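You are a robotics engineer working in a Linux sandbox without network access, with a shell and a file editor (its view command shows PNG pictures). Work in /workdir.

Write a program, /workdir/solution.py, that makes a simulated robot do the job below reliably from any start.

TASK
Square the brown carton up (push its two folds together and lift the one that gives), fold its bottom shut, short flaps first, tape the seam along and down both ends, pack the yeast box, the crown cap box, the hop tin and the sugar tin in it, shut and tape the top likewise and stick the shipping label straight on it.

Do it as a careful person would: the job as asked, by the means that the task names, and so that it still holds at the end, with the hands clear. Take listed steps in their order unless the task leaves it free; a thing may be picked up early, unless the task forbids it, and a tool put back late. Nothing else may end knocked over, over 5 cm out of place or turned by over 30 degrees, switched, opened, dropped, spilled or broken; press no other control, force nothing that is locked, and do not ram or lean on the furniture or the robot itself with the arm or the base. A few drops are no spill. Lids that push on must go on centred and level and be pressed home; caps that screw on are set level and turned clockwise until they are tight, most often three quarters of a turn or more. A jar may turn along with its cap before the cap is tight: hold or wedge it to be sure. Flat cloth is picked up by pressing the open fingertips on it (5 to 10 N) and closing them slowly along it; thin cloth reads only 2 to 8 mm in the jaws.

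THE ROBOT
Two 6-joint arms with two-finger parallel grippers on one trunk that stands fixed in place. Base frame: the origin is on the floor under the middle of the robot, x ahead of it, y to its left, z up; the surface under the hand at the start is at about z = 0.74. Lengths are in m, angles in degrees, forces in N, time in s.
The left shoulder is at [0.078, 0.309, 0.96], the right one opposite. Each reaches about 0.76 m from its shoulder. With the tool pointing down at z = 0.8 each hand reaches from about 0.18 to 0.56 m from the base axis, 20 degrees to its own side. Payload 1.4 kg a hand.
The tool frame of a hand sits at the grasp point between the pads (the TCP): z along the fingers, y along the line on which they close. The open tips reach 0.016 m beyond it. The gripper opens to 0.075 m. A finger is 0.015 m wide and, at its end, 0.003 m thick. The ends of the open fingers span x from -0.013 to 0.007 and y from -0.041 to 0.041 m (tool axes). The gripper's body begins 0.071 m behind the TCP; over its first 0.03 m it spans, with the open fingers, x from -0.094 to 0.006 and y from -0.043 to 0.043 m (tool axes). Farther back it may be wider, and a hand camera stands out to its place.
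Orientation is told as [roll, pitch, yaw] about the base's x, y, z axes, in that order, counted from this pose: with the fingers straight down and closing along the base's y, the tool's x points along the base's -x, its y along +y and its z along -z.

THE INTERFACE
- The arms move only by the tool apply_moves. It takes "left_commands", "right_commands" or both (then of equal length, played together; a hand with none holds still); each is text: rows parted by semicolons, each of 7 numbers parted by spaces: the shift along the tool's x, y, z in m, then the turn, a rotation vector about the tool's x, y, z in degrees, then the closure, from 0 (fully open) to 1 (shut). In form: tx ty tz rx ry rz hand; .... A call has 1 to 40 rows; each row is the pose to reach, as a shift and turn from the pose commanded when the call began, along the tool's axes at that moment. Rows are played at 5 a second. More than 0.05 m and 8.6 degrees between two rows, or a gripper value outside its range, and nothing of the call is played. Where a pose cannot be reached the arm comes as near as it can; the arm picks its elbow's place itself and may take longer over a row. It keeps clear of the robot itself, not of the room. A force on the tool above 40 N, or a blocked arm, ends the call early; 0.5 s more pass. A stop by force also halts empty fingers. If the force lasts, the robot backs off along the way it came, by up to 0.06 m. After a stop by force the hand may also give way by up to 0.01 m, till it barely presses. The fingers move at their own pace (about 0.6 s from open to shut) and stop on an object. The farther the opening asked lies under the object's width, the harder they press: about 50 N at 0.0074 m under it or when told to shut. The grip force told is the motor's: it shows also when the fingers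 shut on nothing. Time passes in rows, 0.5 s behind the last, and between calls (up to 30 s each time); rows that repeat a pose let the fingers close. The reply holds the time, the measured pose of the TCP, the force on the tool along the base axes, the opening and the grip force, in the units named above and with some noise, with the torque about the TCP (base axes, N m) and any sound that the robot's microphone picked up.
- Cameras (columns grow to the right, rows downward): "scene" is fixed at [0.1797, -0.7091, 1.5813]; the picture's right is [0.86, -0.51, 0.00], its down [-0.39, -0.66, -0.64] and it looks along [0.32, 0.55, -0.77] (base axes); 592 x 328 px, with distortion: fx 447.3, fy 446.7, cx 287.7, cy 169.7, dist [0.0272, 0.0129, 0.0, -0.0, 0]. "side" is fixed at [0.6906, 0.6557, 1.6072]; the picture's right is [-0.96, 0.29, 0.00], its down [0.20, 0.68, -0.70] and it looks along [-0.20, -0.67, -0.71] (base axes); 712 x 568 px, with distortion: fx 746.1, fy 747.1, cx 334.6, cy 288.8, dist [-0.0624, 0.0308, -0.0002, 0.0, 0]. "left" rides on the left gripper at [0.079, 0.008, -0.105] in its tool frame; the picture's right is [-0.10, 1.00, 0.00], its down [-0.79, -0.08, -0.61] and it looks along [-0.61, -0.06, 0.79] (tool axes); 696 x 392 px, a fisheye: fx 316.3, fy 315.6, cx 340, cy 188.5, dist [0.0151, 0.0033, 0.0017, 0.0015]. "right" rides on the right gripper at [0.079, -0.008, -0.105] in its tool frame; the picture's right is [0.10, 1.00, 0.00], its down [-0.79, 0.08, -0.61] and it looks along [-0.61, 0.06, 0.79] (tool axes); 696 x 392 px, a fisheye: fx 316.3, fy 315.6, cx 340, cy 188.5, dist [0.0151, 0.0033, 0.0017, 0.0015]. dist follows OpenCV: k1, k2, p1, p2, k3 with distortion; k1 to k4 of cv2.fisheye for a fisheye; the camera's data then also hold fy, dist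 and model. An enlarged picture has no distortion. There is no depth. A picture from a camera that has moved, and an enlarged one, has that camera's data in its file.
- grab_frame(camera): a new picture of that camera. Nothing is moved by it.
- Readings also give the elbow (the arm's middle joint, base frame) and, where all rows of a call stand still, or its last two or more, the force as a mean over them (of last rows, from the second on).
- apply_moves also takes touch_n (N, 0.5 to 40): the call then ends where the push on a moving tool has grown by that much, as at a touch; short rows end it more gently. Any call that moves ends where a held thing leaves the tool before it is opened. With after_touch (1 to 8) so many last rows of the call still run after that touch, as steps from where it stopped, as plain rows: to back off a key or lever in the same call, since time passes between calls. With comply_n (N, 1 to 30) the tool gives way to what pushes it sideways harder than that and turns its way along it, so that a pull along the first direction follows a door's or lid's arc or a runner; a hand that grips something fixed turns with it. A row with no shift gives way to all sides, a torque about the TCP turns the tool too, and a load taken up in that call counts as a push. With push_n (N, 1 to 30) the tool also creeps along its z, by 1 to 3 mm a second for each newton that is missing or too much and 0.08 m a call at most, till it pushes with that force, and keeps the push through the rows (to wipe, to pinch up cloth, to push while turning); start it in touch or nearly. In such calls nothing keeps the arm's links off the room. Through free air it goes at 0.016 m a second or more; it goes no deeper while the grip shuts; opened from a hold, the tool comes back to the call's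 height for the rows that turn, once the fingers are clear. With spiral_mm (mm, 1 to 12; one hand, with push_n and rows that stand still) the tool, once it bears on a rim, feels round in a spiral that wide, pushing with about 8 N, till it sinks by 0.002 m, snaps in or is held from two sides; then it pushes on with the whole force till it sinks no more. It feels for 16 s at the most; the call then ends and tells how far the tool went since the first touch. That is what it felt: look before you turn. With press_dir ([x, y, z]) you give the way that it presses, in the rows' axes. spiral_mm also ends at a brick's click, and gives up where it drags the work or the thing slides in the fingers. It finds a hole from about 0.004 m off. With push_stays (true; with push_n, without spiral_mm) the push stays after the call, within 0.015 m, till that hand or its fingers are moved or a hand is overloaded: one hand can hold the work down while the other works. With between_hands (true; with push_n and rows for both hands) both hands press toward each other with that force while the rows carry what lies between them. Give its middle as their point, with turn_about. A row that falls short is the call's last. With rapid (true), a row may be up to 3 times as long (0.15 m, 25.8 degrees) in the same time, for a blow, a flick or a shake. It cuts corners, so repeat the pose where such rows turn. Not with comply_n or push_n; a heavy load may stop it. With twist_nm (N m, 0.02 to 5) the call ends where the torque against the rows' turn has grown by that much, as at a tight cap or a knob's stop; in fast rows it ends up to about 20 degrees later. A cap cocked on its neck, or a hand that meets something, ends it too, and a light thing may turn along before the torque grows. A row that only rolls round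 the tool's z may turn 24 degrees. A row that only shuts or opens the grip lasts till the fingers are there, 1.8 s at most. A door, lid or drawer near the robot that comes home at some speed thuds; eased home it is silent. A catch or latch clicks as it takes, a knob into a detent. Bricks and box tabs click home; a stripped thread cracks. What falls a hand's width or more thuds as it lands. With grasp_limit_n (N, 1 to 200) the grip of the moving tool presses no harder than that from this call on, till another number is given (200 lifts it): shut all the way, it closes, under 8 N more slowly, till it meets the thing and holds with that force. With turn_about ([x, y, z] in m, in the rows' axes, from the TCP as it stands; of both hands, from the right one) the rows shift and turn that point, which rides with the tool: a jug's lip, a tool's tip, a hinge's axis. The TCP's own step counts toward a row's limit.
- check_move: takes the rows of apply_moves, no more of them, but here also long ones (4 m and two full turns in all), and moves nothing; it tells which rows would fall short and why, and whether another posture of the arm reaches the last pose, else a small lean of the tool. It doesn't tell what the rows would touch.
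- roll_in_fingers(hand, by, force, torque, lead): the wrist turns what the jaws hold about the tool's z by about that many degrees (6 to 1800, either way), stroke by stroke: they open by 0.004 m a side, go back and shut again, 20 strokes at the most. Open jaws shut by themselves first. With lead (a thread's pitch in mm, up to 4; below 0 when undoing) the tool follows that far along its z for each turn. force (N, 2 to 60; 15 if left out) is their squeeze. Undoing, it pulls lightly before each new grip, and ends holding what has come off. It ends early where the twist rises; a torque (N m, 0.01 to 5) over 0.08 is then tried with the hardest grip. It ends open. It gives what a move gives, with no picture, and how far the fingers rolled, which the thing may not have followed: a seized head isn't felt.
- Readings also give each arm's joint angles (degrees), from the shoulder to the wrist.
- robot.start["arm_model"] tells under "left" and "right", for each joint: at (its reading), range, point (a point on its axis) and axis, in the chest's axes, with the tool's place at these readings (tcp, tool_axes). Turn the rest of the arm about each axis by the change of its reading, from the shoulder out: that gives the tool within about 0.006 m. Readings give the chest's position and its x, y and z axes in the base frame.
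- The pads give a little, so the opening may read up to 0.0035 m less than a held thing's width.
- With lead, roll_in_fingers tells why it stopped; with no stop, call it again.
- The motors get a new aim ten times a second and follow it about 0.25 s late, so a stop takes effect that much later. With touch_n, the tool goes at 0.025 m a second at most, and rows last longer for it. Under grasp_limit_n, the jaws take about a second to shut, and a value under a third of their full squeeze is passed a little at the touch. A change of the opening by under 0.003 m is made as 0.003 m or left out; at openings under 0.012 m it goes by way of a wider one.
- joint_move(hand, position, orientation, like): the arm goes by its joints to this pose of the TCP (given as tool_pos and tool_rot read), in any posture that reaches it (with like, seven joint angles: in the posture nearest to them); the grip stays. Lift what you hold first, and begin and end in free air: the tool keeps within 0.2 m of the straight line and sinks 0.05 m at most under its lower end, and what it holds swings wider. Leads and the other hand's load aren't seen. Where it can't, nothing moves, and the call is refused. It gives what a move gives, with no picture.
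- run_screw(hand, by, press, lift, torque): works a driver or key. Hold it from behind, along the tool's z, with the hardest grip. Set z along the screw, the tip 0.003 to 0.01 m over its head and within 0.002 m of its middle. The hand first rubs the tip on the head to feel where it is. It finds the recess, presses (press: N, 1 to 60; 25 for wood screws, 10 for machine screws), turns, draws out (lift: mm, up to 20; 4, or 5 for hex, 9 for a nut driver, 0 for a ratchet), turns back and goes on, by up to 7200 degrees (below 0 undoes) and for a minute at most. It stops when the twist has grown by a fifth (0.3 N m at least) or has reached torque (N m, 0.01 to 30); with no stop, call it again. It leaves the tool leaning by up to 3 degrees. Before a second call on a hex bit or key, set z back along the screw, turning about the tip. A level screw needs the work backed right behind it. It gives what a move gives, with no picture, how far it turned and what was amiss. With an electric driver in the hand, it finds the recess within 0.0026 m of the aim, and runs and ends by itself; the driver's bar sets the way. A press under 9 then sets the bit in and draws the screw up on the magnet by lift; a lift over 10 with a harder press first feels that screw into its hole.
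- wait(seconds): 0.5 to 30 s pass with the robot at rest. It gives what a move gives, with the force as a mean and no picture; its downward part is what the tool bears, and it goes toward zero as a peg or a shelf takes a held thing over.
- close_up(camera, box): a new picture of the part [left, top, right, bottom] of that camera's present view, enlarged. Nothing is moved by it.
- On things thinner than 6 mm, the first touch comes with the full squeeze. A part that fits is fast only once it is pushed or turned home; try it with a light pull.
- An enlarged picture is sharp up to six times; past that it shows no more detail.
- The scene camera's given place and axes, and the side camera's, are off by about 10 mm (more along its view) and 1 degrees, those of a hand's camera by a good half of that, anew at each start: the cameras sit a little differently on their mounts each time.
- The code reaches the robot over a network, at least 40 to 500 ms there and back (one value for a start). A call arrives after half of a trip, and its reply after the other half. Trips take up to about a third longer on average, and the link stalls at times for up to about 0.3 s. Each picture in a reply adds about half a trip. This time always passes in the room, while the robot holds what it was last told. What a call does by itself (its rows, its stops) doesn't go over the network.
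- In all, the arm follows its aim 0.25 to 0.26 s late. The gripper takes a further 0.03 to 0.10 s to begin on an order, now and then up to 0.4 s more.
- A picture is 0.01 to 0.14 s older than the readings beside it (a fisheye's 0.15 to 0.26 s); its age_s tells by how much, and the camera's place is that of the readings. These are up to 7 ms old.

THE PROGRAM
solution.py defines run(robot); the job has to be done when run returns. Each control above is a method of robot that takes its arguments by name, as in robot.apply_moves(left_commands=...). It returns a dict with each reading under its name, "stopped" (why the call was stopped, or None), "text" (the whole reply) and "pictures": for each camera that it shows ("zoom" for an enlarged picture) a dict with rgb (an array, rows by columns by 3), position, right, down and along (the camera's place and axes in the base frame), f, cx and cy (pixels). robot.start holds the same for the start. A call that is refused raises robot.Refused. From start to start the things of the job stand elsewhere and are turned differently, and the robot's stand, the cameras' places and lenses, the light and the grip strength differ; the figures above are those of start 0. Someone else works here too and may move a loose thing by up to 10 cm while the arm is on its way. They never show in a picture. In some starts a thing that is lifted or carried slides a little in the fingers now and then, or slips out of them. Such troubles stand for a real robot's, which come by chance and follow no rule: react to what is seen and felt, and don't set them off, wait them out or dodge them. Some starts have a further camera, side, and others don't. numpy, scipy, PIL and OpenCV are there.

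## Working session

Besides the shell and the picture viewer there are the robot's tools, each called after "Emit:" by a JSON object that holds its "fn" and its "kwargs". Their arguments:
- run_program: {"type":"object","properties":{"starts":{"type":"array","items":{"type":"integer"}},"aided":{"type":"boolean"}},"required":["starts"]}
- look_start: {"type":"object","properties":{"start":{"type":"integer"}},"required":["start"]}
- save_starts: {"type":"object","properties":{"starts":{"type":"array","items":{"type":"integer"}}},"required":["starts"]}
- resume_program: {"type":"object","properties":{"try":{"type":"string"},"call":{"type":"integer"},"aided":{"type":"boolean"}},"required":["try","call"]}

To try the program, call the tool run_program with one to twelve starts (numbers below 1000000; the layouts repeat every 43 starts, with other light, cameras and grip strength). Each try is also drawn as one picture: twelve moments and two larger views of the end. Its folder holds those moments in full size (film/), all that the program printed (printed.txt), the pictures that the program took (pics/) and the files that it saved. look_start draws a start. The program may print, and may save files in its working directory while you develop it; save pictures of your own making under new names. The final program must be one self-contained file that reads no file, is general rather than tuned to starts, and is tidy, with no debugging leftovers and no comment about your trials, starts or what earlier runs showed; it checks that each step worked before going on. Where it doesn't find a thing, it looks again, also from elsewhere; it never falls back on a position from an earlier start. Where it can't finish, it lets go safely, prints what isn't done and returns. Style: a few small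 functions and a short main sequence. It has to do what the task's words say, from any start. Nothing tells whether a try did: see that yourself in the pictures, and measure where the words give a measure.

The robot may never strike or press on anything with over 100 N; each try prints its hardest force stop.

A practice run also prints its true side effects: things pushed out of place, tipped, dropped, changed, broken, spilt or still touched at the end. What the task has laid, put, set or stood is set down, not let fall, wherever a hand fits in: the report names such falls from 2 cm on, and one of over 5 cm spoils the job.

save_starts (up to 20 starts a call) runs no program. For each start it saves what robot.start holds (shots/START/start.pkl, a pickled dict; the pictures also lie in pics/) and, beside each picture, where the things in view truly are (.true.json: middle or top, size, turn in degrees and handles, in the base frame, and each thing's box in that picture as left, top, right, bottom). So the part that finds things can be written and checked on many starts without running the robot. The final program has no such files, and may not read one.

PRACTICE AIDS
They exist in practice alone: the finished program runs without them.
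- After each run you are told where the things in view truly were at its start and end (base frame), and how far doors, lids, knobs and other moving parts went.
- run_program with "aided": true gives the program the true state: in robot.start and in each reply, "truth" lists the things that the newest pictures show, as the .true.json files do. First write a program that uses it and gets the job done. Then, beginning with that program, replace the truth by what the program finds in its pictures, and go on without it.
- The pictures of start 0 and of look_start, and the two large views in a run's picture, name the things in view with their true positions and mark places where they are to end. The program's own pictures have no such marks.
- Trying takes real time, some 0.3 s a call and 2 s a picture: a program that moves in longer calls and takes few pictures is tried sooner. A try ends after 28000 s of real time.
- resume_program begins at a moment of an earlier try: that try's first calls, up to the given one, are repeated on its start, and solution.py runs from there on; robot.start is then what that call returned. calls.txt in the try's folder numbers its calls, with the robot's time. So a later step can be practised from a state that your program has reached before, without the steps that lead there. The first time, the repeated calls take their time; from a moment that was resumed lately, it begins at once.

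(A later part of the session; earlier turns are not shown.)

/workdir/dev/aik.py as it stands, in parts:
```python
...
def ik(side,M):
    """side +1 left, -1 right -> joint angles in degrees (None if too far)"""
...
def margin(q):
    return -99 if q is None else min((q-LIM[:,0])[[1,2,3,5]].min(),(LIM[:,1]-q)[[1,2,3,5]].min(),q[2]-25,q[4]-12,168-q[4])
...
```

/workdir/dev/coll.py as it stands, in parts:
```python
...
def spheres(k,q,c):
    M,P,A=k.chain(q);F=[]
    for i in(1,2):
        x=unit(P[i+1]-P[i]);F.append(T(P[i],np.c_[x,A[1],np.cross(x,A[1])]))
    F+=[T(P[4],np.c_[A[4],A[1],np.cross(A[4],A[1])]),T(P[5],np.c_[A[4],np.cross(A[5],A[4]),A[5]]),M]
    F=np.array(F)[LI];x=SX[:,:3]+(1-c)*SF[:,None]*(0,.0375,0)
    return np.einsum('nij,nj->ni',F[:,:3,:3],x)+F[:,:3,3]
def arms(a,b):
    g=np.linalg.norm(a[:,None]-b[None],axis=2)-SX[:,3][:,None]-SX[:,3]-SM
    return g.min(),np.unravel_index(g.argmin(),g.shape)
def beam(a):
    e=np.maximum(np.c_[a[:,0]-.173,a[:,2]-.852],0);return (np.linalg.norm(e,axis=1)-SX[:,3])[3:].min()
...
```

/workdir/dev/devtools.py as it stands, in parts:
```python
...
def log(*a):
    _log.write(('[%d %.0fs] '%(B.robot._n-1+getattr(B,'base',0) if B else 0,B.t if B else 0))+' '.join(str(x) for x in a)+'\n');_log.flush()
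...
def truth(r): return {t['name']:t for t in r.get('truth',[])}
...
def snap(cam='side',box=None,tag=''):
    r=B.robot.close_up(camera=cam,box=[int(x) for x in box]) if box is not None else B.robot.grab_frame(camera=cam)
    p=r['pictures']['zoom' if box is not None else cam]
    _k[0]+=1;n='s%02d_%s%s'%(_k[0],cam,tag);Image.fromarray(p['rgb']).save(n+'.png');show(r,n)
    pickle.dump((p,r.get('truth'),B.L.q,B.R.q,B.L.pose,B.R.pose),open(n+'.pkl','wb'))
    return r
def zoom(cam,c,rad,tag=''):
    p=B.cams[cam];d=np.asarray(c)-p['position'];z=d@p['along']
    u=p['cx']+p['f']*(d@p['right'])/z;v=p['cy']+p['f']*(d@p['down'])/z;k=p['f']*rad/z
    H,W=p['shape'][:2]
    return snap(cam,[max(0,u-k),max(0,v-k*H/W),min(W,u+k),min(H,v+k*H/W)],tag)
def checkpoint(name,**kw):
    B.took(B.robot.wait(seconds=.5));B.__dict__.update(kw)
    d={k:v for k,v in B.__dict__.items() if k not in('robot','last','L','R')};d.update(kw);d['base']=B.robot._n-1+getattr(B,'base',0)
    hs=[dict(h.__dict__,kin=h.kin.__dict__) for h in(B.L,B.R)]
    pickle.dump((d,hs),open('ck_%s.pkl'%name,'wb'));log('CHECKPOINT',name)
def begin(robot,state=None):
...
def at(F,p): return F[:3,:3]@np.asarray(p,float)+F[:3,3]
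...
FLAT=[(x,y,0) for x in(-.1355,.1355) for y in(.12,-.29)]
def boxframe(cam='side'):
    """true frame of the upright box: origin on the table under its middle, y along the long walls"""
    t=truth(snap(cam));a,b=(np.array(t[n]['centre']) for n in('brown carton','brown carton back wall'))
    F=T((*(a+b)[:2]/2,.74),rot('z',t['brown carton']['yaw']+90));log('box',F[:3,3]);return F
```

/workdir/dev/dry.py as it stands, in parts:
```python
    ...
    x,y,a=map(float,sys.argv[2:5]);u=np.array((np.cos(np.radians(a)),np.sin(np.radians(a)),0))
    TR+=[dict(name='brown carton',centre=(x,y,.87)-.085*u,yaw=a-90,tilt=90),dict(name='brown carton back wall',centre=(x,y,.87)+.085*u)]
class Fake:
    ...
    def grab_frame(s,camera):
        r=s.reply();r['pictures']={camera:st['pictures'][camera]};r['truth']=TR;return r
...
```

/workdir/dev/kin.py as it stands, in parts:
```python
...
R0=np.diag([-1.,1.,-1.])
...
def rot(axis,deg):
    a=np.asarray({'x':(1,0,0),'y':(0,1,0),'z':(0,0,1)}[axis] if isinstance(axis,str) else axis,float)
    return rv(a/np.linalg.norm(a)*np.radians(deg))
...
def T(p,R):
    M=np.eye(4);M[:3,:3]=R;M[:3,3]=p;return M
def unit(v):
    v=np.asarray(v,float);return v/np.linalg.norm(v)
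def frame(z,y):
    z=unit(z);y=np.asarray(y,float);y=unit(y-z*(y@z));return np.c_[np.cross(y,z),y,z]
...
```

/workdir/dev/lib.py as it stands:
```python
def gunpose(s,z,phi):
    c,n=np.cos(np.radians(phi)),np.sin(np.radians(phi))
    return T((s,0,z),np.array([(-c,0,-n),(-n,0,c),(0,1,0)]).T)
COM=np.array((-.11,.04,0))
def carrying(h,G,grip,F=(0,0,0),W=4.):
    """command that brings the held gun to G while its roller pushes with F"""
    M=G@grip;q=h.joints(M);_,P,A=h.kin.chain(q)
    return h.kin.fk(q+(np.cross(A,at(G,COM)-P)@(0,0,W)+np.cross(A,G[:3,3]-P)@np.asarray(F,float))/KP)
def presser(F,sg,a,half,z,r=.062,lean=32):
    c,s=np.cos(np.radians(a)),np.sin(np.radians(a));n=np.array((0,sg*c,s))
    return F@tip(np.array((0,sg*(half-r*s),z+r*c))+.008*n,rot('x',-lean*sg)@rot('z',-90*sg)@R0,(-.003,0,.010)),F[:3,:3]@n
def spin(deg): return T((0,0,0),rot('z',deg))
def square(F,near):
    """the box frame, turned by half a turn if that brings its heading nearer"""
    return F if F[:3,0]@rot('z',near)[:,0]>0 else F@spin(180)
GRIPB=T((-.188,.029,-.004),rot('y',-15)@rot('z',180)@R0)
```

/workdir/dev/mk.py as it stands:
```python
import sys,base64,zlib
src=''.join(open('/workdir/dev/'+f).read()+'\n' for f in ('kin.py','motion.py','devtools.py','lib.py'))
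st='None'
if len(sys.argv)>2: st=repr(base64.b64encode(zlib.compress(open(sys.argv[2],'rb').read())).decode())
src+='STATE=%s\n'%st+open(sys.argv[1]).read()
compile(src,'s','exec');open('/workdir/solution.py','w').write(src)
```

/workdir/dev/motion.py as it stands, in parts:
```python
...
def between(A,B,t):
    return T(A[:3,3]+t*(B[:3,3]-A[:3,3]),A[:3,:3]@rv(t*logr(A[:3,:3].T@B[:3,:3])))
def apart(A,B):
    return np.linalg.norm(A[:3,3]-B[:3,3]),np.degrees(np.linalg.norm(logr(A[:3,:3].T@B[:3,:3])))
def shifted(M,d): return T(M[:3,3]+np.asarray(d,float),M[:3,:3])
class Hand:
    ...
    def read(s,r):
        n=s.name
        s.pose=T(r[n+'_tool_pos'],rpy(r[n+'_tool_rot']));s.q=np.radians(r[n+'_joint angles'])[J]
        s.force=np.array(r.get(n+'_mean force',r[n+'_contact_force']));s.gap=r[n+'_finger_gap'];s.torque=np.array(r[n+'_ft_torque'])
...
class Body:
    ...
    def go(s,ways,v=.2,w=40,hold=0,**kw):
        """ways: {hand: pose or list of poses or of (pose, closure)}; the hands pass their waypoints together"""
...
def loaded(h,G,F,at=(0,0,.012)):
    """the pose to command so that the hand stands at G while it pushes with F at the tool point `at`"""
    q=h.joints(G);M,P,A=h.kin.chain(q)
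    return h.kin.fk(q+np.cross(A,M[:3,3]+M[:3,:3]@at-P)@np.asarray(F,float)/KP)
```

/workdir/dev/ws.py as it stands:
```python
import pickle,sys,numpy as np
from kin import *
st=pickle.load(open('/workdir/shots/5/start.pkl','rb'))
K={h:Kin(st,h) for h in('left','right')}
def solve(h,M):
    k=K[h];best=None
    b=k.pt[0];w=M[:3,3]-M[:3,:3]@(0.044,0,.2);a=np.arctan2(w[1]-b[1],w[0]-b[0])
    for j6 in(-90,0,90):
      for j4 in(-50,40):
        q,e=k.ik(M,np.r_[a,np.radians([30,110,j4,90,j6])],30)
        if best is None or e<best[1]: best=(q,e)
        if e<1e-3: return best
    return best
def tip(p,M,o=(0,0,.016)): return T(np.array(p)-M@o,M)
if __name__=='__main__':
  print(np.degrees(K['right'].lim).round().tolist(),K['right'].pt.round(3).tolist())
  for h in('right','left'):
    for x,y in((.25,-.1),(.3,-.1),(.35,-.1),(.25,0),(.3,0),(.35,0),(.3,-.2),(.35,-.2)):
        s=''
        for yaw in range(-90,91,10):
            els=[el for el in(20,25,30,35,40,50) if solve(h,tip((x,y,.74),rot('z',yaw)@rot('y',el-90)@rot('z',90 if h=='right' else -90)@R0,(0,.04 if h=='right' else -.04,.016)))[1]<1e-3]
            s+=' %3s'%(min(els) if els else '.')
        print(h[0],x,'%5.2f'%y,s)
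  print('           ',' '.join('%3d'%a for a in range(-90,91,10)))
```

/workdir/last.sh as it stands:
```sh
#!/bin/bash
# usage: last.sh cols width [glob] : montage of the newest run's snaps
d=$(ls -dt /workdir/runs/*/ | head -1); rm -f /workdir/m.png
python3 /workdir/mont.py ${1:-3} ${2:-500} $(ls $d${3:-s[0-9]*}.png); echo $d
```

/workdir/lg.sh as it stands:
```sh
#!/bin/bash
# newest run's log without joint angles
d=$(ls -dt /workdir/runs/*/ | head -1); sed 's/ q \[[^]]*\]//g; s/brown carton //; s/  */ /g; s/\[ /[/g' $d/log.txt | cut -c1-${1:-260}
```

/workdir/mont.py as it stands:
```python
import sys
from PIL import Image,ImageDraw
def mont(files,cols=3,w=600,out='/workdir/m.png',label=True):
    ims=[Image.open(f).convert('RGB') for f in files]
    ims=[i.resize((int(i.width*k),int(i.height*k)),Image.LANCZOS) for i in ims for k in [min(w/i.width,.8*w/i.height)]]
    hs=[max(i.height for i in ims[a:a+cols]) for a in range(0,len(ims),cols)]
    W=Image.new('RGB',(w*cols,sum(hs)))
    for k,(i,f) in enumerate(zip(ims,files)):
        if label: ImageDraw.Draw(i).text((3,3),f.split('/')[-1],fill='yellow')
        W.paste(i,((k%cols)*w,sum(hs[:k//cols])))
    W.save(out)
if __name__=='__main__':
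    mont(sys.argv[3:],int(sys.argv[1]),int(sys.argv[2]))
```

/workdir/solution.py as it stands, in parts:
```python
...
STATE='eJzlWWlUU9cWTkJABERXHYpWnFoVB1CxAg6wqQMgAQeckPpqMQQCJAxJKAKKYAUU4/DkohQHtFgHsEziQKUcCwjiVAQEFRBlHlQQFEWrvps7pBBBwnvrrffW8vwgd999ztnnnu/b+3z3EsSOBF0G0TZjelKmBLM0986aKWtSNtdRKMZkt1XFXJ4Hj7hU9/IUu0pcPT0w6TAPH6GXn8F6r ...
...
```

```bash
cd /workdir/dev; cat > w6.py <<'EOF'
from kin import *
from aik import *
from ws import K
import itertools,coll
exec(open('lib.py').read())
def tip(p,M,o=(0,0,.016)): return T(np.array(p)-M@o,M)
def leaning(ls,ly,yaw=0):
    "box frame: x = travel; the hand leans by ls along x and by ly along y"
    z=-unit((np.tan(np.radians(ls)),np.tan(np.radians(ly)),1));return frame(z,rot('z',yaw)@(0,-1,0))
GS=np.array([(u,.029,0,.02) for u in(-.28,-.24,-.2)]+[(-.104,.056,0,.058),(-.04,.02,0,.03),(0,0,0,.03)])
def sph(n,M,c):
    q=ik(1 if n=='left' else -1,M);return margin(q),(None if q is None else coll.spheres(K[n],np.radians(q),c))
def test(F,H,hold1,hold2):
    m=[];g=[]
    for (s,z,f),ph in [((-.134,H-.05,85),0),((-.134,H,80),0),((-.06,H+.012,72),0),((-.02,H+.012,70),0),((-.02,H+.012,70),1),((.05,H+.012,55),1),((.12,H+.012,42),1),((.134,H-.05,38),1),((.134,H-.06,68),1)]:
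        G=F@gunpose(s,z,f);a,SR=sph('right',G@GRIPB,.7);b,SL=sph('left',F@T((0,0,H),np.eye(3))@(hold1,hold2)[ph],.5);m+=[a,b]
        if min(m)<0: return min(m),0,0
        P=GS[:,:3]@G[:3,:3].T+G[:3,3]
        gl=(np.linalg.norm(P[:,None]-SL[None],axis=2)-GS[:,3][:,None]-coll.SX[:,3]).min()
        mast=min((np.linalg.norm(X[:,:2]-(-.01,0),axis=1)-r).min() for X,r in((P,GS[:,3]),(SR,coll.SX[:,3])))-.03
        sh=(np.linalg.norm(P[:,:2]-(.06,.3),axis=1)-GS[:,3]).min()-.06
        g.append((coll.arms(SL,SR)[0],gl,mast,sh,coll.beam(SR)))
    return min(m[::2]),min(m[1::2]),np.min(g,0)
if __name__=='__main__':
  out=[]
  for psi,cx,cy in itertools.product((140,150,160,170),(.38,.41,.44,.47),(-.04,0,.04,.08,.12)):
    F=T((cx,cy,.74),rot('z',psi))
    r=[test(F,H,tip((.075,0,0),leaning(35,0)),tip((-.03,-.06,0),leaning(15,-40,90))) for H in(.19,.109)]
    if min(min(x[:2]) for x in r)>5: out.append((round(min(min(x[0],x[1],1000*x[2].min()) for x in r)),psi,cx,cy,[(round(x[0]),round(x[1]),(x[2]*1000).round().astype(int).tolist()) for x in r]))
  out.sort(reverse=True)
  for o in out[:14]: print(o)
EOF
python3 w6.py
```

```text
(8, 170, 0.41, 0, [(19, 14, [8, 12, 8, 162, 120]), (10, 14, [8, 12, 8, 162, 39])])
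(7, 170, 0.44, 0, [(18, 15, [7, 12, 36, 166, 123]), (10, 15, [7, 12, 36, 166, 46])])
(6, 170, 0.44, 0.04, [(20, 22, [6, 12, 24, 127, 123]), (19, 22, [6, 12, 24, 127, 46])])
(5, 170, 0.44, 0.08, [(9, 29, [5, 12, 18, 89, 123]), (25, 29, [5, 12, 18, 89, 46])])
(5, 160, 0.44, -0.04, [(22, 21, [5, 12, 23, 154, 121]), (15, 21, [5, 12, 23, 154, 42])])
(4, 160, 0.47, 0.08, [(17, 16, [4, 6, 18, 60, 128]), (33, 31, [4, 6, 18, 60, 58])])
(4, 160, 0.47, 0.04, [(26, 20, [4, 10, 30, 92, 128]), (29, 35, [4, 10, 30, 92, 58])])
(4, 160, 0.47, 0, [(25, 24, [4, 12, 40, 127, 128]), (25, 29, [4, 12, 40, 127, 58])])
(4, 160, 0.47, -0.04, [(21, 23, [4, 12, 51, 163, 128]), (16, 23, [4, 12, 51, 163, 58])])
(4, 160, 0.44, 0.04, [(30, 27, [4, 12, 10, 78, 121]), (29, 34, [4, 12, 10, 78, 42])])
(4, 160, 0.44, 0, [(26, 27, [4, 12, 9, 115, 121]), (24, 27, [4, 12, 9, 115, 42])])
(4, 150, 0.44, -0.04, [(30, 14, [4, 9, 10, 113, 121]), (29, 30, [4, 9, 10, 113, 41])])
(0, 150, 0.44, 0, [(35, 12, [4, 6, 0, 79, 121]), (33, 28, [4, 6, 0, 79, 41])])
(-3, 160, 0.41, -0.04, [(22, 20, [6, 12, -3, 147, 120]), (15, 20, [6, 12, -3, 147, 39])])
```

```bash
cd /workdir/dev; cat >> lib.py <<'EOF'
def leaning(lx,ly,yaw=0):
    "the hand stands off its tips by lx degrees along x and ly along y; the jaws close along y turned by yaw"
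    return frame(-unit((np.tan(np.radians(lx)),np.tan(np.radians(ly)),1)),rot('z',yaw)@(0,1,0))
def ease(h,Ms): return min(margin(ik(h.side,M)) for M in Ms)
def turn_box(F,F1,z,lift=.02):
    "F: x along the seam"
    opts=[]
    for h in(B.L,B.R):
      for G in(F1,F1@spin(180)):
        for sg in(1,-1):
          for yaw in(0,180):
            for lean in range(-40,41,10):
                P=tip((.02*np.sign(lean),sg*.085,z),leaning(lean,0,yaw));Fs=[shifted(between(F,G,t),(0,0,lift)) for t in np.linspace(0,1,5)]
                opts.append((ease(h,[f@P for f in Fs]+[shifted(f@P,(0,0,.02)) for f in(Fs[0],Fs[-1])]),h,P,Fs,G,(h.name,sg,yaw,lean)))
    m,h,P,Fs,G,tag=max(opts,key=lambda o:o[0]);log('turn',m,tag)
    B.go({h:[(shifted(F@P,(0,0,.045)),.4),F@P]});B.go({h:(None,1)},hold=2)
    B.go({h:[f@P for f in Fs]+[G@P]},v=.1,w=30,hold=1)
    B.go({h:[(None,.4),(None,.4),shifted(h.cmd,(0,0,.04))]})
EOF
cat > e15.py <<'EOF'
GRIP=T((-.19,.029,-.006),rot('y',-35)@R0)
def run(robot):
    B=begin(robot,STATE);L,R=B.L,B.R;SHOW[:]=['red tape gun','brown carton'];HS=((L,-1),(R,1))
    G=T((.405,-.274,.769),rot('z',58))
    B.go({R:[carrying(R,shifted(G,(0,0,z)),GRIP) for z in(.1,.03)]},hold=2);log((G@GRIP)[:3,3],apart(R.pose,shifted(G,(0,0,.03))@GRIP));snap('right')
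    B.go({R:[carrying(R,G,GRIP),G@GRIP]},v=.05,hold=1)
    B.go({R:[(None,.3),(None,.3),shifted(G@GRIP,(0,0,.1)),T((.3,-.25,1.04),rot('y',-25)@R0)]});snap('right')
    turn_box(boxframe()@spin(90),T((.43,.03,.74),rot('z',165)),.255)
    F=square(boxframe()@spin(90),165)
    checkpoint('a')
    def P(h,sg,a,f=0,r=.066):
        c,s=np.cos(np.radians(a)),np.sin(np.radians(a));n=np.array((0,sg*c,s));k=np.clip(a/90,0,1)
        M=F@tip(np.array((.06-(h is R)*.07*np.clip((a-45)/45,0,1),sg*(.087-r*s),.187+r*c))+.006*n,leaning(35,-25*(1-k),180) if h is L else leaning(15,40,180),(0,0,.012))
        return loaded(h,M,-f*F[:3,:3]@n) if f else M
    log([[round(ease(h,[P(h,sg,a)])) for a in(-20,0,45,90)] for h,sg in HS])
    B.go({h:[(P(h,sg,-25,r=.11),1),P(h,sg,-18)] for h,sg in HS})
    for A in((0,10,20),(30,45,60),(75,90)):
        B.go({h:[P(h,sg,a,np.clip(a/4,0,7)) for a in A] for h,sg in HS},v=.06,hold=2);t=truth(snap('side'))
    M=F@tip((.07,0,.189),leaning(35,0,180))
    B.go({L:[(loaded(L,M,(0,0,-9)),.55),loaded(L,M,(0,0,-16))]},v=.03,hold=2);snap('side')
    B.go({R:[P(R,1,70),P(R,1,45),P(R,1,10,r=.1)]});snap('side');snap('left')
    checkpoint('b')
EOF
python3 mk.py e15.py ../runs/036_start12/ck_a.pkl && python3 dry.py 12 .382 0.006 -3|grep -v 'call [12][0-9] ';grep turn /tmp/dry/log.txt;python3 dry.py 12 .43 0.03 75|grep -v 'call [0-9] '; grep '\[\[' /tmp/dry/log.txt
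```

```text
dry ok: 27 calls, 47 s
[120 9s] turn 26.698772271067412 ('left', 1, 180, 40)
call 23 NEAR {'arms': (0.005, 4, (14, 25))}
dry ok: 26 calls, 32 s
[126 17s] [[49, 49, 52, 57], [56, 56, 61, 60]]
```

Emit:
{"fn": "resume_program", "kwargs": {"try": "036_start12", "call": 113, "aided": true}}

```text
start 12: the program crashed; ended at 295 s after 6 calls; force stops 0; side effects: none; picture: runs/037_start12/film.png
truly, at the start (base frame, m): brown carton middle [0.48, 0.075, 0.742], turned -90.0 degrees; yeast box middle [0.378, 0.305, 0.755], turned -171.0 degrees; brown carton inside top [0.435, 0.075, 0.828], turned -90.0 degrees; crown cap box middle [0.385, 0.469, 0.76], turned -155.0 degrees; hop tin middle [0.682, 0.282, 0.76], turned -85.0 degrees; sugar tin middle [0.568, 0.294, 0.759], turned 86.0 degrees; shipping label middle [0.665, -0.28, 0.815], turned -90.0 degrees; brown carton back bottom flap middle [0.386, -0.095, 0.752], turned to 0.0 degrees (shut 90.0, open 0.0); brown carton right bottom flap middle [0.39, -0.13, 0.745], turned to -0.0 degrees (shut 90.0, open 0.0); brown carton front bottom flap middle [0.386, 0.075, 0.742], turned to 0.0 degrees (shut 90.0, open 0.0); brown carton left bottom flap middle [0.39, 0.11, 0.749], turned to 0.0 degrees (shut 90.0, open 0.0); brown carton back wall middle [0.48, -0.095, 0.752], turned to 178.0 degrees (shut 90.0, open 0.0); brown carton left wall middle [0.48, 0.11, 0.749], turned to 2.0 degrees (shut 90.0, open 0.0); brown carton right wall middle [0.48, -0.13, 0.745], turned to 2.0 degrees (shut 90.0, open 0.0); brown carton back top flap middle [0.574, -0.095, 0.752], turned to 0.0 degrees (shut 90.0, open 0.0); brown carton left top flap middle [0.57, 0.11, 0.749],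 turned to 0.0 degrees (shut 90.0, open 0.0)
truly, at the end (base frame, m): brown carton middle [0.294, 0.013, 0.876], turned -95.0 degrees; yeast box middle [0.378, 0.305, 0.755], turned -171.0 degrees; brown carton inside top [0.381, 0.006, 0.921], turned -95.0 degrees; crown cap box middle [0.385, 0.469, 0.76], turned -155.0 degrees; hop tin middle [0.682, 0.282, 0.76], turned -85.0 degrees; sugar tin middle [0.568, 0.294, 0.759], turned 86.0 degrees; shipping label middle [0.665, -0.28, 0.815], turned -90.0 degrees; brown carton right wall middle [0.37, -0.119, 0.876], turned to 87.7 degrees (shut 90.0, open 0.0); brown carton right bottom flap middle [0.375, -0.077, 0.914], turned to 102.8 degrees (shut 90.0, open 0.0); brown carton left wall middle [0.391, 0.124, 0.876], turned to 87.7 degrees (shut 90.0, open 0.0); brown carton front bottom flap middle [0.294, 0.013, 0.97], turned to -1.3 degrees (shut 90.0, open 0.0); red tape gun middle [0.292, -0.37, 0.769], turned 60.0 degrees; brown carton right top flap middle [0.37, -0.12, 0.786], turned to -1.2 degrees (shut 90.0, open 0.0); brown carton left bottom flap middle [0.386, 0.082, 0.914], turned to 102.0 degrees (shut 90.0, open 0.0); brown carton back bottom flap middle [0.468, -0.009, 0.97], turned to -1.2 degrees (shut 90.0, open 0.0); brown carton left top flap middle [0.391, 0.124, 0.786], turned to 0.3 degrees (shut 90.0, open 0.0)
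truly, parts that move: brown carton back bottom flap turns from 90 (shut) to 0 (open) degrees: 0 at the start, -1.2 to 0 on the way, -1.2 at the end; brown carton right bottom flap turns from 90 (shut) to 0 (open) degrees: -0 at the start, -0 to 102.8 on the way, 102.8 at the end; brown carton front bottom flap turns from 90 (shut) to 0 (open) degrees: 0 at the start, -1.3 to 0 on the way, -1.3 at the end; brown carton left bottom flap turns from 90 (shut) to 0 (open) degrees: 0 at the start, 0 to 102 on the way, 102 at the end; brown carton back wall turns from 90 (shut) to 0 (open) degrees: 178 at the start, 92.3 to 178 on the way, 92.3 at the end; brown carton left wall turns from 90 (shut) to 0 (open) degrees: 2 at the start, 2 to 87.7 on the way, 87.7 at the end; brown carton right wall turns from 90 (shut) to 0 (open) degrees: 2 at the start, 2 to 87.7 on the way, 87.7 at the end; brown carton back top flap turns from 90 (shut) to 0 (open) degrees: 0 at the start, 0 to 0 on the way, 0 at the end
Traceback (most recent call last):
  File "solution.py", line 254, in run
    turn_box(boxframe()@spin(90),T((.43,.03,.74),rot('z',165)),.255)
             ~~~~~~~~^^
  File "solution.py", line 208, in boxframe
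    t=truth(snap(cam));a,b=(np.array(t[n]['centre']) for n in('brown carton','brown carton back wall'))
                       ^^^
  File "solution.py", line 208, in <genexpr>
    t=truth(snap(cam));a,b=(np.array(t[n]['centre']) for n in('brown carton','brown carton back wall'))
                                     ~^^^
KeyError: 'brown carton back wall'
```

```bash
cd /workdir; ./lg.sh ; ./last.sh 4 340
```

```text
[113 284s] RESUMED [-0.1 -0.1 0.2] 0.0 [-0.2 -0.1 0.2] 0.0219
[114 287s] play 12 r [0.281 -0.423 0.794] err [-4. -8. -6.] 3.2deg F [-0.5 -0.2 -2.1] gap 0.0219
[114 287s] [0.28 -0.42 0.763] (np.float64(0.003656745795802881), np.float64(0.9716793875608628))
[115 287s] s01_right [0.294, 0.013, 0.876] y-95.0 t90; lbf 102.0; lw 87.7; red tape gun [0.293, -0.37, 0.799] y60.0 t0; rtf -1.2; rw 87.7
[116 290s] play 6 r [0.281 -0.424 0.763] err [1. -5. 0.] 1.1deg F [-2. 2.1 3. ] gap 0.0219
[117 294s] play 15 r [0.301 -0.25 1.037] err [1. 0. -3.] 0.3deg F [1.1 -2.3 -1.8] gap 0.0528
[118 294s] s02_right bbf -1.2; [0.294, 0.013, 0.876] y-95.0 t90; fbf -1.3; lbf 102.0; lw 87.7; rbf 102.8; red tape gun [0.292, -0.37, 0.769] y60.0 t0; rtf -1.2; rw 87.7
[119 294s] s03_side bbf -1.2; [0.294, 0.013, 0.876] y-95.0 t90; fbf -1.3; lbf 102.0; lw 87.7; rbf 102.8; red tape gun [0.292, -0.37, 0.769] y60.0 t0; rtf -1.2; rw 87.7
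/workdir/runs/037_start12/
```

View /workdir/m.png

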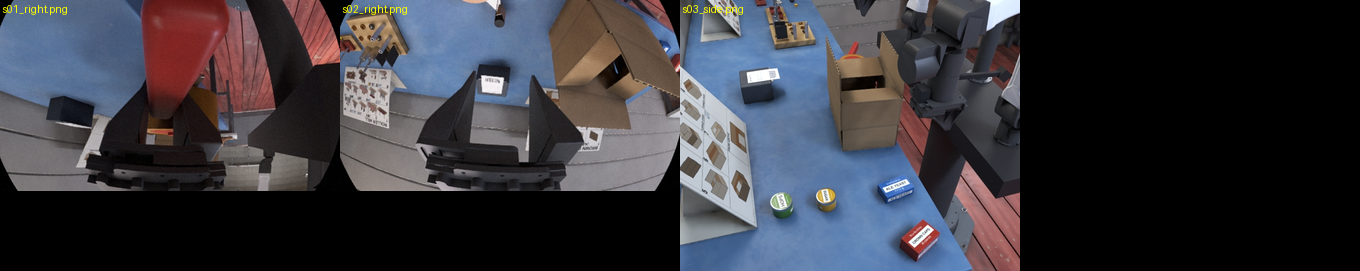

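```bash
cd /workdir/dev; python3 - <<'EOF'
s=open('devtools.py').read()
i=s.index('def boxframe')
s=s[:i]+'''def boxframe(cam='side'):
    """true frame of the upright box: origin on the table under its middle, y along the long walls"""
    t={}
    for c in(cam,'scene','left','right'):
        t.update(truth(snap(c) if c==cam else B.robot.grab_frame(camera=c)))
        if 'brown carton inside' in t: break
    i=t['brown carton inside'];F=T((*i['top'][:2],.74),rot('z',i['yaw']+90));log('box',F[:3,3],i['yaw']+90);return F
'''
open('devtools.py','w').write(s)
s=open('dry.py').read()
s=s.replace("dict(name='brown carton back wall',centre=(x,y,.87)+.085*u)","dict(name='brown carton inside',top=(x,y,.92),yaw=a-90)")
open('dry.py','w').write(s)
EOF
python3 mk.py e15.py ../runs/036_start12/ck_a.pkl && python3 dry.py 12 .382 0.006 -3|tail -1
```

```text
dry ok: 27 calls, 47 s
```

Emit:
{"fn": "resume_program", "kwargs": {"try": "036_start12", "call": 113, "aided": true}}

```text
start 12: the program ran to its end; ended at 327 s after 25 calls; force stops 0; side effects: kit carton back bottom is still touched; picture: runs/038_start12/film.png
truly, at the start (base frame, m): brown carton middle [0.48, 0.075, 0.742], turned -90.0 degrees; yeast box middle [0.378, 0.305, 0.755], turned -171.0 degrees; brown carton inside top [0.435, 0.075, 0.828], turned -90.0 degrees; crown cap box middle [0.385, 0.469, 0.76], turned -155.0 degrees; hop tin middle [0.682, 0.282, 0.76], turned -85.0 degrees; sugar tin middle [0.568, 0.294, 0.759], turned 86.0 degrees; shipping label middle [0.665, -0.28, 0.815], turned -90.0 degrees; brown carton back bottom flap middle [0.386, -0.095, 0.752], turned to 0.0 degrees (shut 90.0, open 0.0); brown carton right bottom flap middle [0.39, -0.13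, 0.745], turned to -0.0 degrees (shut 90.0, open 0.0); brown carton front bottom flap middle [0.386, 0.075, 0.742], turned to 0.0 degrees (shut 90.0, open 0.0); brown carton left bottom flap middle [0.39, 0.11, 0.749], turned to 0.0 degrees (shut 90.0, open 0.0); brown carton back wall middle [0.48, -0.095, 0.752], turned to 178.0 degrees (shut 90.0, open 0.0); brown carton left wall middle [0.48, 0.11, 0.749], turned to 2.0 degrees (shut 90.0, open 0.0); brown carton right wall middle [0.48, -0.13, 0.745], turned to 2.0 degrees (shut 90.0, open 0.0); brown carton back top flap middle [0.574, -0.095, 0.752], turned to 0.0 degrees (shut 90.0, open 0.0); brown carton left top flap middle [0.57, 0.11, 0.749], turned to 0.0 degrees (shut 90.0, open 0.0)
truly, at the end (base frame, m): brown carton middle [0.414, -0.067, 0.876], turned -15.0 degrees; yeast box middle [0.378, 0.305, 0.755], turned -171.0 degrees; brown carton inside top [0.437, 0.016, 0.921], turned -15.0 degrees; crown cap box middle [0.385, 0.469, 0.76], turned -155.0 degrees; hop tin middle [0.682, 0.282, 0.76], turned -85.0 degrees; sugar tin middle [0.568, 0.294, 0.759], turned 86.0 degrees; shipping label middle [0.665, -0.28, 0.815], turned -90.0 degrees; brown carton left bottom flap middle [0.358, 0.04, 0.922], turned to 91.2 degrees (shut 90.0, open 0.0); brown carton left wall middle [0.316, 0.049, 0.876], turned to 92.1 degrees (shut 90.0, open 0.0); brown carton back bottom flap middle [0.442, 0.06, 0.927], turned to 90.3 degrees (shut 90.0, open 0.0); brown carton front bottom flap middle [0.423, -0.034, 0.953], turned to 52.1 degrees (shut 90.0, open 0.0); brown carton back wall middle [0.453, 0.102, 0.876], turned to 87.9 degrees (shut 90.0, open 0.0); brown carton left top flap middle [0.316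, 0.05, 0.786], turned to 0.3 degrees (shut 90.0, open 0.0); brown carton right bottom flap middle [0.509, -0.005, 0.922], turned to 92.1 degrees (shut 90.0, open 0.0); brown carton back top flap middle [0.453, 0.101, 0.783], turned to 1.4 degrees (shut 90.0, open 0.0); brown carton front top flap middle [0.415, -0.064, 0.783], turned to 4.3 degrees (shut 90.0, open 0.0)
truly, parts that move: brown carton back bottom flap turns from 90 (shut) to 0 (open) degrees: 0 at the start, -1.2 to 90.3 on the way, 90.3 at the end; brown carton right bottom flap turns from 90 (shut) to 0 (open) degrees: -0 at the start, -0 to 102.8 on the way, 92.1 at the end; brown carton front bottom flap turns from 90 (shut) to 0 (open) degrees: 0 at the start, -1.3 to 90.3 on the way, 52.1 at the end; brown carton left bottom flap turns from 90 (shut) to 0 (open) degrees: 0 at the start, 0 to 102 on the way, 91.2 at the end; brown carton back wall turns from 90 (shut) to 0 (open) degrees: 178 at the start, 87.9 to 178 on the way, 87.9 at the end; brown carton left wall turns from 90 (shut) to 0 (open) degrees: 2 at the start, 2 to 92.1 on the way, 92.1 at the end; brown carton right wall turns from 90 (shut) to 0 (open) degrees: 2 at the start, 2 to 88 on the way, 88 at the end; brown carton back top flap turns from 90 (shut) to 0 (open) degrees: 0 at the start, 0 to 12.3 on the way, 1.4 at the end
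```

```bash
cd /workdir; ./lg.sh | tail -n +8; ./last.sh 4 340 's0[3-9]*.png' >/dev/null; d=$(ls -dt runs/*/ | head -1); python3 mont.py 4 340 $(ls $d/s[01]*.png | tail -n +3)
```

```text
[119 294s] s03_side bbf -1.2; [0.294, 0.013, 0.876] y-95.0 t90; fbf -1.3; lbf 102.0; lw 87.7; rbf 102.8; red tape gun [0.292, -0.369, 0.769] y60.0 t0; rtf -1.2; rw 87.7
[119 294s] box [0.381 0.006 0.74 ] -5.0
[119 294s] turn 24.90574617560199 ('left', 1, 180, 40)
[120 299s] play 15 l [0.3 0.044 1.006] err [1. 0. -1.] 0.7deg F [4.1 -1.1 1.7] gap 0.045
[121 300s] play 3 l [0.299 0.044 1.006] err [-1. 0. -2.] 0.6deg F [2.1 -1. 1. ] gap 0.0027
[122 305s] play 19 l [0.376 -0.045 1.007] err [-3. -1. -1.] 1.0deg F [0.9 -0.9 0.8] gap 0.0027
[123 306s] play 3 l [0.378 -0.043 1.052] err [-1. 0. 4.] 0.8deg F [-0.6 1.1 -1.8] gap 0.045
[124 306s] s04_side bbf -1.2; [0.4, -0.056, 0.876] y-16.0 t90; bw 92.3; lbf 95.6; lw 87.7; rbf 96.2; red tape gun [0.292, -0.369, 0.769] y60.0 t0; rw 87.7
[124 306s] box [0.424 0.027 0.74 ] 74.0
[125 308s] CHECKPOINT a
[125 308s] [[49, 49, 52, 57], [56, 56, 61, 61]]
[126 311s] play 8 l [0.391 0.159 0.996] err [-2. 0. -2.] 0.6deg F [3.1 0.1 2.1] gap 0.0 r [0.331 -0.074 0.998] err [-1. -2. 1.] 0.3deg F [1.4 -1.1 1.7] gap 0.0
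[127 313s] play 8 l [0.379 0.122 0.998] err [10. 21. 0.] 5.6deg F [1.5 6.5 2. ] gap 0.0 r [0.342 -0.034 1.001] err [-3. -14. -3.] 2.8deg F [-5. -8.2 1.1] gap 0.0
[128 313s] s05_side bbf 13.2; [0.402, -0.057, 0.876] y-15.0 t90; btf 5.8; bw 92.3; fbf 14.5; lbf 95.6; lw 87.7; rbf 95.4
[129 316s] play 9 l [0.368 0.085 0.971] err [18. 10. 17.] 5.9deg F [0.4 5.3 4.6] gap 0.0 r [0.355 -0.005 0.965] err [-12. -1. 13.] 2.1deg F [-6.3 -4.6 5.3] gap 0.0
[130 316s] s06_side bbf 60.1; [0.403, -0.056, 0.876] y-15.0 t90; bw 92.0; fbf 71.9; ftf -1.2; lbf 91.3; lw 88.0; rbf 92.1; rw 88.0
[131 319s] play 8 l [0.368 0.084 0.941] err [21. 4. 24.] 6.5deg F [2.1 2.4 8.6] gap 0.0 r [0.376 0.002 0.947] err [-31. 21. 42.] 10.4deg F [-9.2 -3.4 12.2] gap 0.0
[132 319s] s07_side bbf 90.3; [0.419, -0.05, 0.876] y-15.0 t90; btf 12.3; bw 87.9; fbf 90.3; ftf -6.5; lbf 91.2; lw 92.1; rbf 92.1
[133 323s] play 13 l [0.362 0.082 0.942] err [56. -1. 53.] 16.4deg F [2.6 6.5 15.8] gap 0.0333
[134 323s] s08_side bbf 90.3; [0.418, -0.051, 0.876] y-15.0 t90; btf 11.9; bw 87.9; fbf 90.3; ftf -6.1; lbf 91.2; lw 92.1; rbf 92.1
[135 325s] play 6 r [0.341 -0.036 1.03 ] err [-1. -1. -6.] 0.3deg F [-0.6 -0.6 -3.3] gap 0.0
[136 325s] s09_side bbf 90.3; [0.414, -0.067, 0.876] y-15.0 t90; btf 1.5; bw 87.9; fbf 52.1; ftf 4.2; lbf 91.2; lw 92.1; rbf 92.1
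[137 325s] s10_left bbf 90.3; [0.414, -0.067, 0.876] y-15.0 t90; btf 1.5; bw 87.9; fbf 52.1; ftf 4.2; lbf 91.2; lw 92.1; rbf 92.1
[138 327s] CHECKPOINT bls: cannot access '/workdir/runs/038_start12/s0[3-9]*.png.png': No such file or directory
Traceback (most recent call last):
AttributeError: '_idat' object has no attribute 'fileno'

During handling of the above exception, another exception occurred:

Traceback (most recent call last):
  File "/workdir/mont.py", line 13, in <module>
    mont(sys.argv[3:],int(sys.argv[1]),int(sys.argv[2]))
    ~~~~^^^^^^^^^^^^^^^^^^^^^^^^^^^^^^^^^^^^^^^^^^^^^^^^
  File "/workdir/mont.py", line 11, in mont
    W.save(out)
    ~~~~~~^^^^^
ValueError: cannot write empty image
```

View /workdir/m.png

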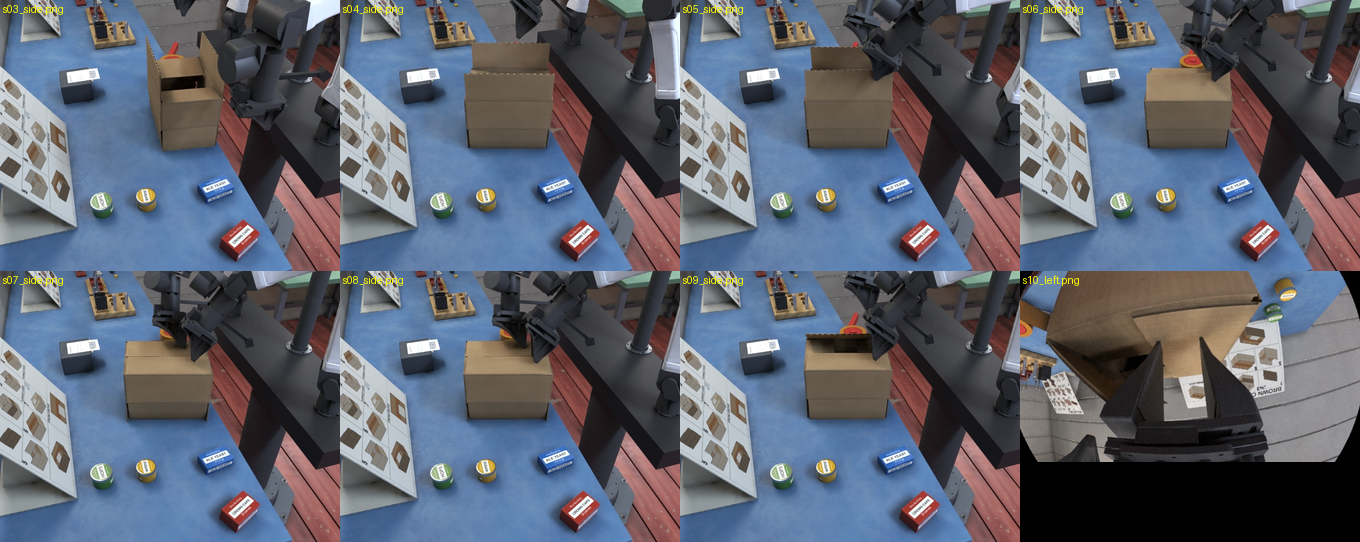

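```bash
cd /workdir/dev
cat > e16.py <<'EOF'
def run(robot):
    B=begin(robot,STATE);L,R=B.L,B.R;SHOW[:]=['red tape gun','brown carton'];H=.189
    B.go({L:[shifted(L.pose,(0,.0,.01)),shifted(L.pose,(-.01,.03,.09))]},v=.08)
    G=T((.292,-.369,.769),rot('z',60))@T((.141,-.046,0),np.eye(3))
    B.go({R:[T((.3,-.3,1.02),R.cmd[:3,:3]),(shifted(G@GRIPB,(0,0,.08)),.2),shifted(G@GRIPB,(0,0,.03))]});B.go({R:G@GRIPB},v=.06,hold=1);snap('right')
    B.go({R:(None,1)},hold=3)
    B.go({R:[carrying(R,shifted(G,(0,0,z)),GRIPB) for z in(.01,.1)]},v=.08,hold=1);snap('right')
    F=square(boxframe()@spin(90),165)
    def press(z,f): return loaded(L,F@tip((.075,0,H+z),leaning(35,0,180)),(0,0,-f))
    B.go({L:[(press(.08,0),.05),press(.05,0)]},hold=1);snap('left')
    B.go({L:[(press(.04,4),.05),(press(.028,12),.25),(press(.014,14),.38),(press(0,17),.45)]},v=.05,hold=2);snap('left')
    def gun(s,z,phi,fs=0,fz=0): return carrying(R,F@gunpose(s,z,phi),GRIPB,F[:3,:3]@(fs,0,fz))
    B.go({R:[carrying(R,T((.45,-.22,.92),between(G,F@gunpose(0,0,85),.5)[:3,:3]),GRIPB),shifted(gun(-.17,H-.03,85),(0,-.1,.02)),gun(-.16,H-.05,85)]},hold=2)
    log('roller',(np.linalg.inv(F)@R.pose@np.linalg.inv(GRIPB))[:3,3]);snap('right');zoom('side',at(F,(-.1,0,H)),.15)
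    checkpoint('a',F=F)
    for way in([(-.1365,H-.05,85,0,0),(-.1365,H-.05,85,5,0)],[(-.1365,H-.01,82,5,2)],[(-.133,H+.009,80,4,-2),(-.124,H+.0125,78,2,-5),(-.08,H+.0125,75,2,-5)],[(-.03,H+.0125,72,2,-5)]):
        B.go({R:[gun(*a) for a in way]},v=.04,hold=2)
        log('roller',(np.linalg.inv(F)@R.pose@np.linalg.inv(GRIPB))[:3,3]);snap('right');zoom('side',at(F,(-.1,0,H)),.15)
    checkpoint('b')
EOF
python3 mk.py e16.py ../runs/038_start12/ck_b.pkl && python3 dry.py 12 .437 0.016 75
```

```text
call 2 NEAR {'arms': (0.003, 1, (10, 20))}
call 3 NEAR {'right beam': (0.01, 24)}
call 4 NEAR {'right beam': (0.01, 1)}
dry ok: 31 calls, 42 s
```

Emit:
{"fn": "resume_program", "kwargs": {"try": "038_start12", "call": 138, "aided": true}}

```text
start 12: the program ran to its end; ended at 379 s after 30 calls; force stops 0; side effects: kit carton back bottom is still touched; kit carton front bottom is still touched; kit gun is still touched; picture: runs/039_start12/film.png
truly, at the start (base frame, m): brown carton middle [0.48, 0.075, 0.742], turned -90.0 degrees; yeast box middle [0.378, 0.305, 0.755], turned -171.0 degrees; brown carton inside top [0.435, 0.075, 0.828], turned -90.0 degrees; crown cap box middle [0.385, 0.469, 0.76], turned -155.0 degrees; hop tin middle [0.682, 0.282, 0.76], turned -85.0 degrees; sugar tin middle [0.568, 0.294, 0.759], turned 86.0 degrees; shipping label middle [0.665, -0.28, 0.815], turned -90.0 degrees; brown carton back bottom flap middle [0.386, -0.095, 0.752], turned to 0.0 degrees (shut 90.0, open 0.0); brown carton right bottom flap middle [0.39, -0.13, 0.745], turned to -0.0 degrees (shut 90.0, open 0.0); brown carton front bottom flap middle [0.386, 0.075, 0.742], turned to 0.0 degrees (shut 90.0, open 0.0);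 brown carton left bottom flap middle [0.39, 0.11, 0.749], turned to 0.0 degrees (shut 90.0, open 0.0); brown carton back wall middle [0.48, -0.095, 0.752], turned to 178.0 degrees (shut 90.0, open 0.0); brown carton left wall middle [0.48, 0.11, 0.749], turned to 2.0 degrees (shut 90.0, open 0.0); brown carton right wall middle [0.48, -0.13, 0.745], turned to 2.0 degrees (shut 90.0, open 0.0); brown carton back top flap middle [0.574, -0.095, 0.752], turned to 0.0 degrees (shut 90.0, open 0.0); brown carton left top flap middle [0.57, 0.11, 0.749], turned to 0.0 degrees (shut 90.0, open 0.0)
truly, at the end (base frame, m): brown carton middle [0.409, -0.064, 0.876], turned -11.0 degrees; yeast box middle [0.378, 0.305, 0.755], turned -171.0 degrees; brown carton inside top [0.425, 0.021, 0.921], turned -11.0 degrees; crown cap box middle [0.385, 0.469, 0.76], turned -155.0 degrees; hop tin middle [0.682, 0.282, 0.76], turned -85.0 degrees; sugar tin middle [0.568, 0.294, 0.759], turned 86.0 degrees; shipping label middle [0.665, -0.28, 0.815], turned -90.0 degrees; brown carton left bottom flap middle [0.351, 0.034, 0.922], turned to 91.1 degrees (shut 90.0, open 0.0); red tape gun middle [0.454, 0.012, 1.091], turned -16.0 degrees; brown carton left wall middle [0.309, 0.043, 0.876], turned to 87.7 degrees (shut 90.0, open 0.0); brown carton front bottom flap middle [0.417, -0.022, 0.927], turned to 90.3 degrees (shut 90.0, open 0.0); brown carton back bottom flap middle [0.44, 0.062, 0.927], turned to 90.3 degrees (shut 90.0, open 0.0); brown carton back wall middle [0.448, 0.105, 0.876], turned to 92.3 degrees (shut 90.0, open 0.0); brown carton left top flap middle [0.309, 0.043, 0.786], turned to 0.3 degrees (shut 90.0, open 0.0); brown carton right bottom flap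 middle [0.506, 0.007, 0.922], turned to 91.9 degrees (shut 90.0, open 0.0); brown carton front top flap middle [0.409, -0.063, 0.783], turned to 1.9 degrees (shut 90.0, open 0.0)
truly, parts that move: brown carton back bottom flap turns from 90 (shut) to 0 (open) degrees: 0 at the start, -1.2 to 90.3 on the way, 90.3 at the end; brown carton right bottom flap turns from 90 (shut) to 0 (open) degrees: -0 at the start, -0 to 102.8 on the way, 91.9 at the end; brown carton front bottom flap turns from 90 (shut) to 0 (open) degrees: 0 at the start, -1.3 to 90.3 on the way, 90.3 at the end; brown carton left bottom flap turns from 90 (shut) to 0 (open) degrees: 0 at the start, 0 to 102 on the way, 91.1 at the end; brown carton back wall turns from 90 (shut) to 0 (open) degrees: 178 at the start, 87.9 to 178 on the way, 92.3 at the end; brown carton left wall turns from 90 (shut) to 0 (open) degrees: 2 at the start, 2 to 92.1 on the way, 87.7 at the end; brown carton right wall turns from 90 (shut) to 0 (open) degrees: 2 at the start, 2 to 90 on the way, 87.7 at the end; brown carton back top flap turns from 90 (shut) to 0 (open) degrees: 0 at the start, 0 to 12.3 on the way, 2.5 at the end
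```

```bash
cd /workdir; ./lg.sh | grep -v 's[0-9]*_side bbf' ; ./last.sh 4 350
```

```text
[138 327s] RESUMED [-0.2 -0.1 0. ] 0.0336 [-0.2 -0.2 0.1] 0.0
[139 330s] play 12 l [0.349 0.097 1.029] err [0. -1. -4.] 0.3deg F [-0.2 -0.7 -1.7] gap 0.0339
[140 336s] play 24 r [0.285 -0.42 0.796] err [1. -2. 1.] 0.5deg F [0.5 -0.5 2.5] gap 0.06
[141 338s] play 4 r [0.284 -0.419 0.767] err [0. -2. 1.] 0.4deg F [-0.1 0.3 0.7] gap 0.06
[142 338s] s01_right bbf 53.1; [0.409, -0.068, 0.876] y-13.0 t90; btf 2.5; bw 90.0; fbf 52.1; lbf 91.2; lw 90.0; rbf 92.0; red tape gun [0.292, -0.369, 0.769] y60.0 t0
[143 340s] play 4 r [0.285 -0.42 0.766] err [2. -2. 0.] 0.9deg F [0.9 -1.8 0.1] gap 0.0219
[144 342s] play 9 r [0.284 -0.418 0.863] err [-4. -6. -11.] 2.5deg F [0.2 0.9 -5.4] gap 0.0219
[145 342s] s02_right bbf 53.1; [0.409, -0.068, 0.876] y-13.0 t90; btf 2.5; bw 90.0; fbf 52.1; lbf 91.2; lw 90.0; rbf 92.0; red tape gun [0.289, -0.368, 0.865] y62.0 t0
[146 342s] box [0.428 0.017 0.74 ] 77.0
[147 345s] play 4 l [0.345 0.037 0.993] err [-1. 1. 0.] 0.3deg F [0.3 0.1 1.8] gap 0.0711
[148 345s] s04_left bbf 53.1; [0.409, -0.068, 0.876] y-13.0 t90; bw 90.0; fbf 52.1; lbf 91.2; lw 90.0; rbf 92.0; red tape gun [0.289, -0.368, 0.866] y62.0 t0; rw 90.0
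[149 350s] play 16 l [0.338 0.043 0.942] err [34. -30. 55.] 14.0deg F [-3.1 2.2 20.4] gap 0.0417
[150 350s] s05_left bbf 90.3; [0.409, -0.063, 0.876] y-11.0 t90; bw 92.3; fbf 90.3; ftf 1.4; lbf 91.1; lw 87.7; rbf 91.9; red tape gun [0.288, -0.368, 0.866] y62.0 t0
[151 359s] play 41 r [0.593 -0.016 1.061] err [-6. -1. -42.] 8.0deg F [8.8 1.6 -1.3] gap 0.0219
[152 360s] play 41 r [0.593 -0.018 1.06 ] err [-5. -2. -43.] 8.0deg F [2.7 0.3 -3.7] gap 0.0219
[152 360s] roller [-0.152 0.004 0.131]
[153 360s] s06_right bbf 90.3; [0.409, -0.064, 0.876] y-11.0 t90; bw 92.3; fbf 90.3; lbf 91.1; lw 87.7; rbf 91.9; red tape gun [0.614, -0.026, 1.011] y-57.0 t87; rw 87.7
[155 362s] CHECKPOINT a
[156 365s] play 11 r [0.572 -0.013 1.067] err [31. -17. -15.] 8.4deg F [2.2 -2.2 -5.1] gap 0.0219
[156 365s] roller [-0.13 0.003 0.138]
[157 365s] s08_right bbf 90.3; [0.409, -0.064, 0.876] y-11.0 t90; bw 92.3; fbf 90.3; lbf 91.1; lw 87.7; rbf 91.9; red tape gun [0.597, -0.026, 1.018] y-45.0 t87; rw 87.7
[159 368s] play 10 r [0.561 -0.009 1.111] err [31. -15. -28.] 6.9deg F [-1.1 -2.8 -8. ] gap 0.0219
[159 368s] roller [-0.131 -0.003 0.181]
[160 368s] s10_right bbf 90.3; [0.409, -0.064, 0.876] y-11.0 t90; bw 92.3; fbf 90.3; ftf 1.7; lbf 91.1; lw 87.7; rbf 91.9; red tape gun [0.589, -0.02, 1.063] y-25.0 t88
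[162 373s] play 13 r [0.519 -0.01 1.108] err [46. -22. -8.] 12.5deg F [10.6 -1.2 -4. ] gap 0.0219 heard: rip
[162 373s] roller [-0.131 0.022 0.182]
[163 373s] s12_right bbf 90.3; [0.409, -0.064, 0.876] y-11.0 t90; bw 92.3; fbf 90.3; ftf 1.8; lbf 91.1; lw 87.7; rbf 91.9; red tape gun [0.553, -0.03, 1.067] y-31.0 t85
[165 376s] play 10 r [0.421 0.024 1.132] err [7. -1. 19.] 4.9deg F [2.8 0.4 2.5] gap 0.0219 heard: snap, rip
[165 376s] roller [-0.018 -0.004 0.204]
[166 376s] s14_right bbf 90.3; [0.409, -0.064, 0.876] y-11.0 t90; bw 92.3; fbf 90.3; ftf 1.9; lbf 91.1; lw 87.7; rbf 91.9; red tape gun [0.454, 0.012, 1.091] y-16.0 t89
[168 379s] CHECKPOINT b
/workdir/runs/039_start12/
```

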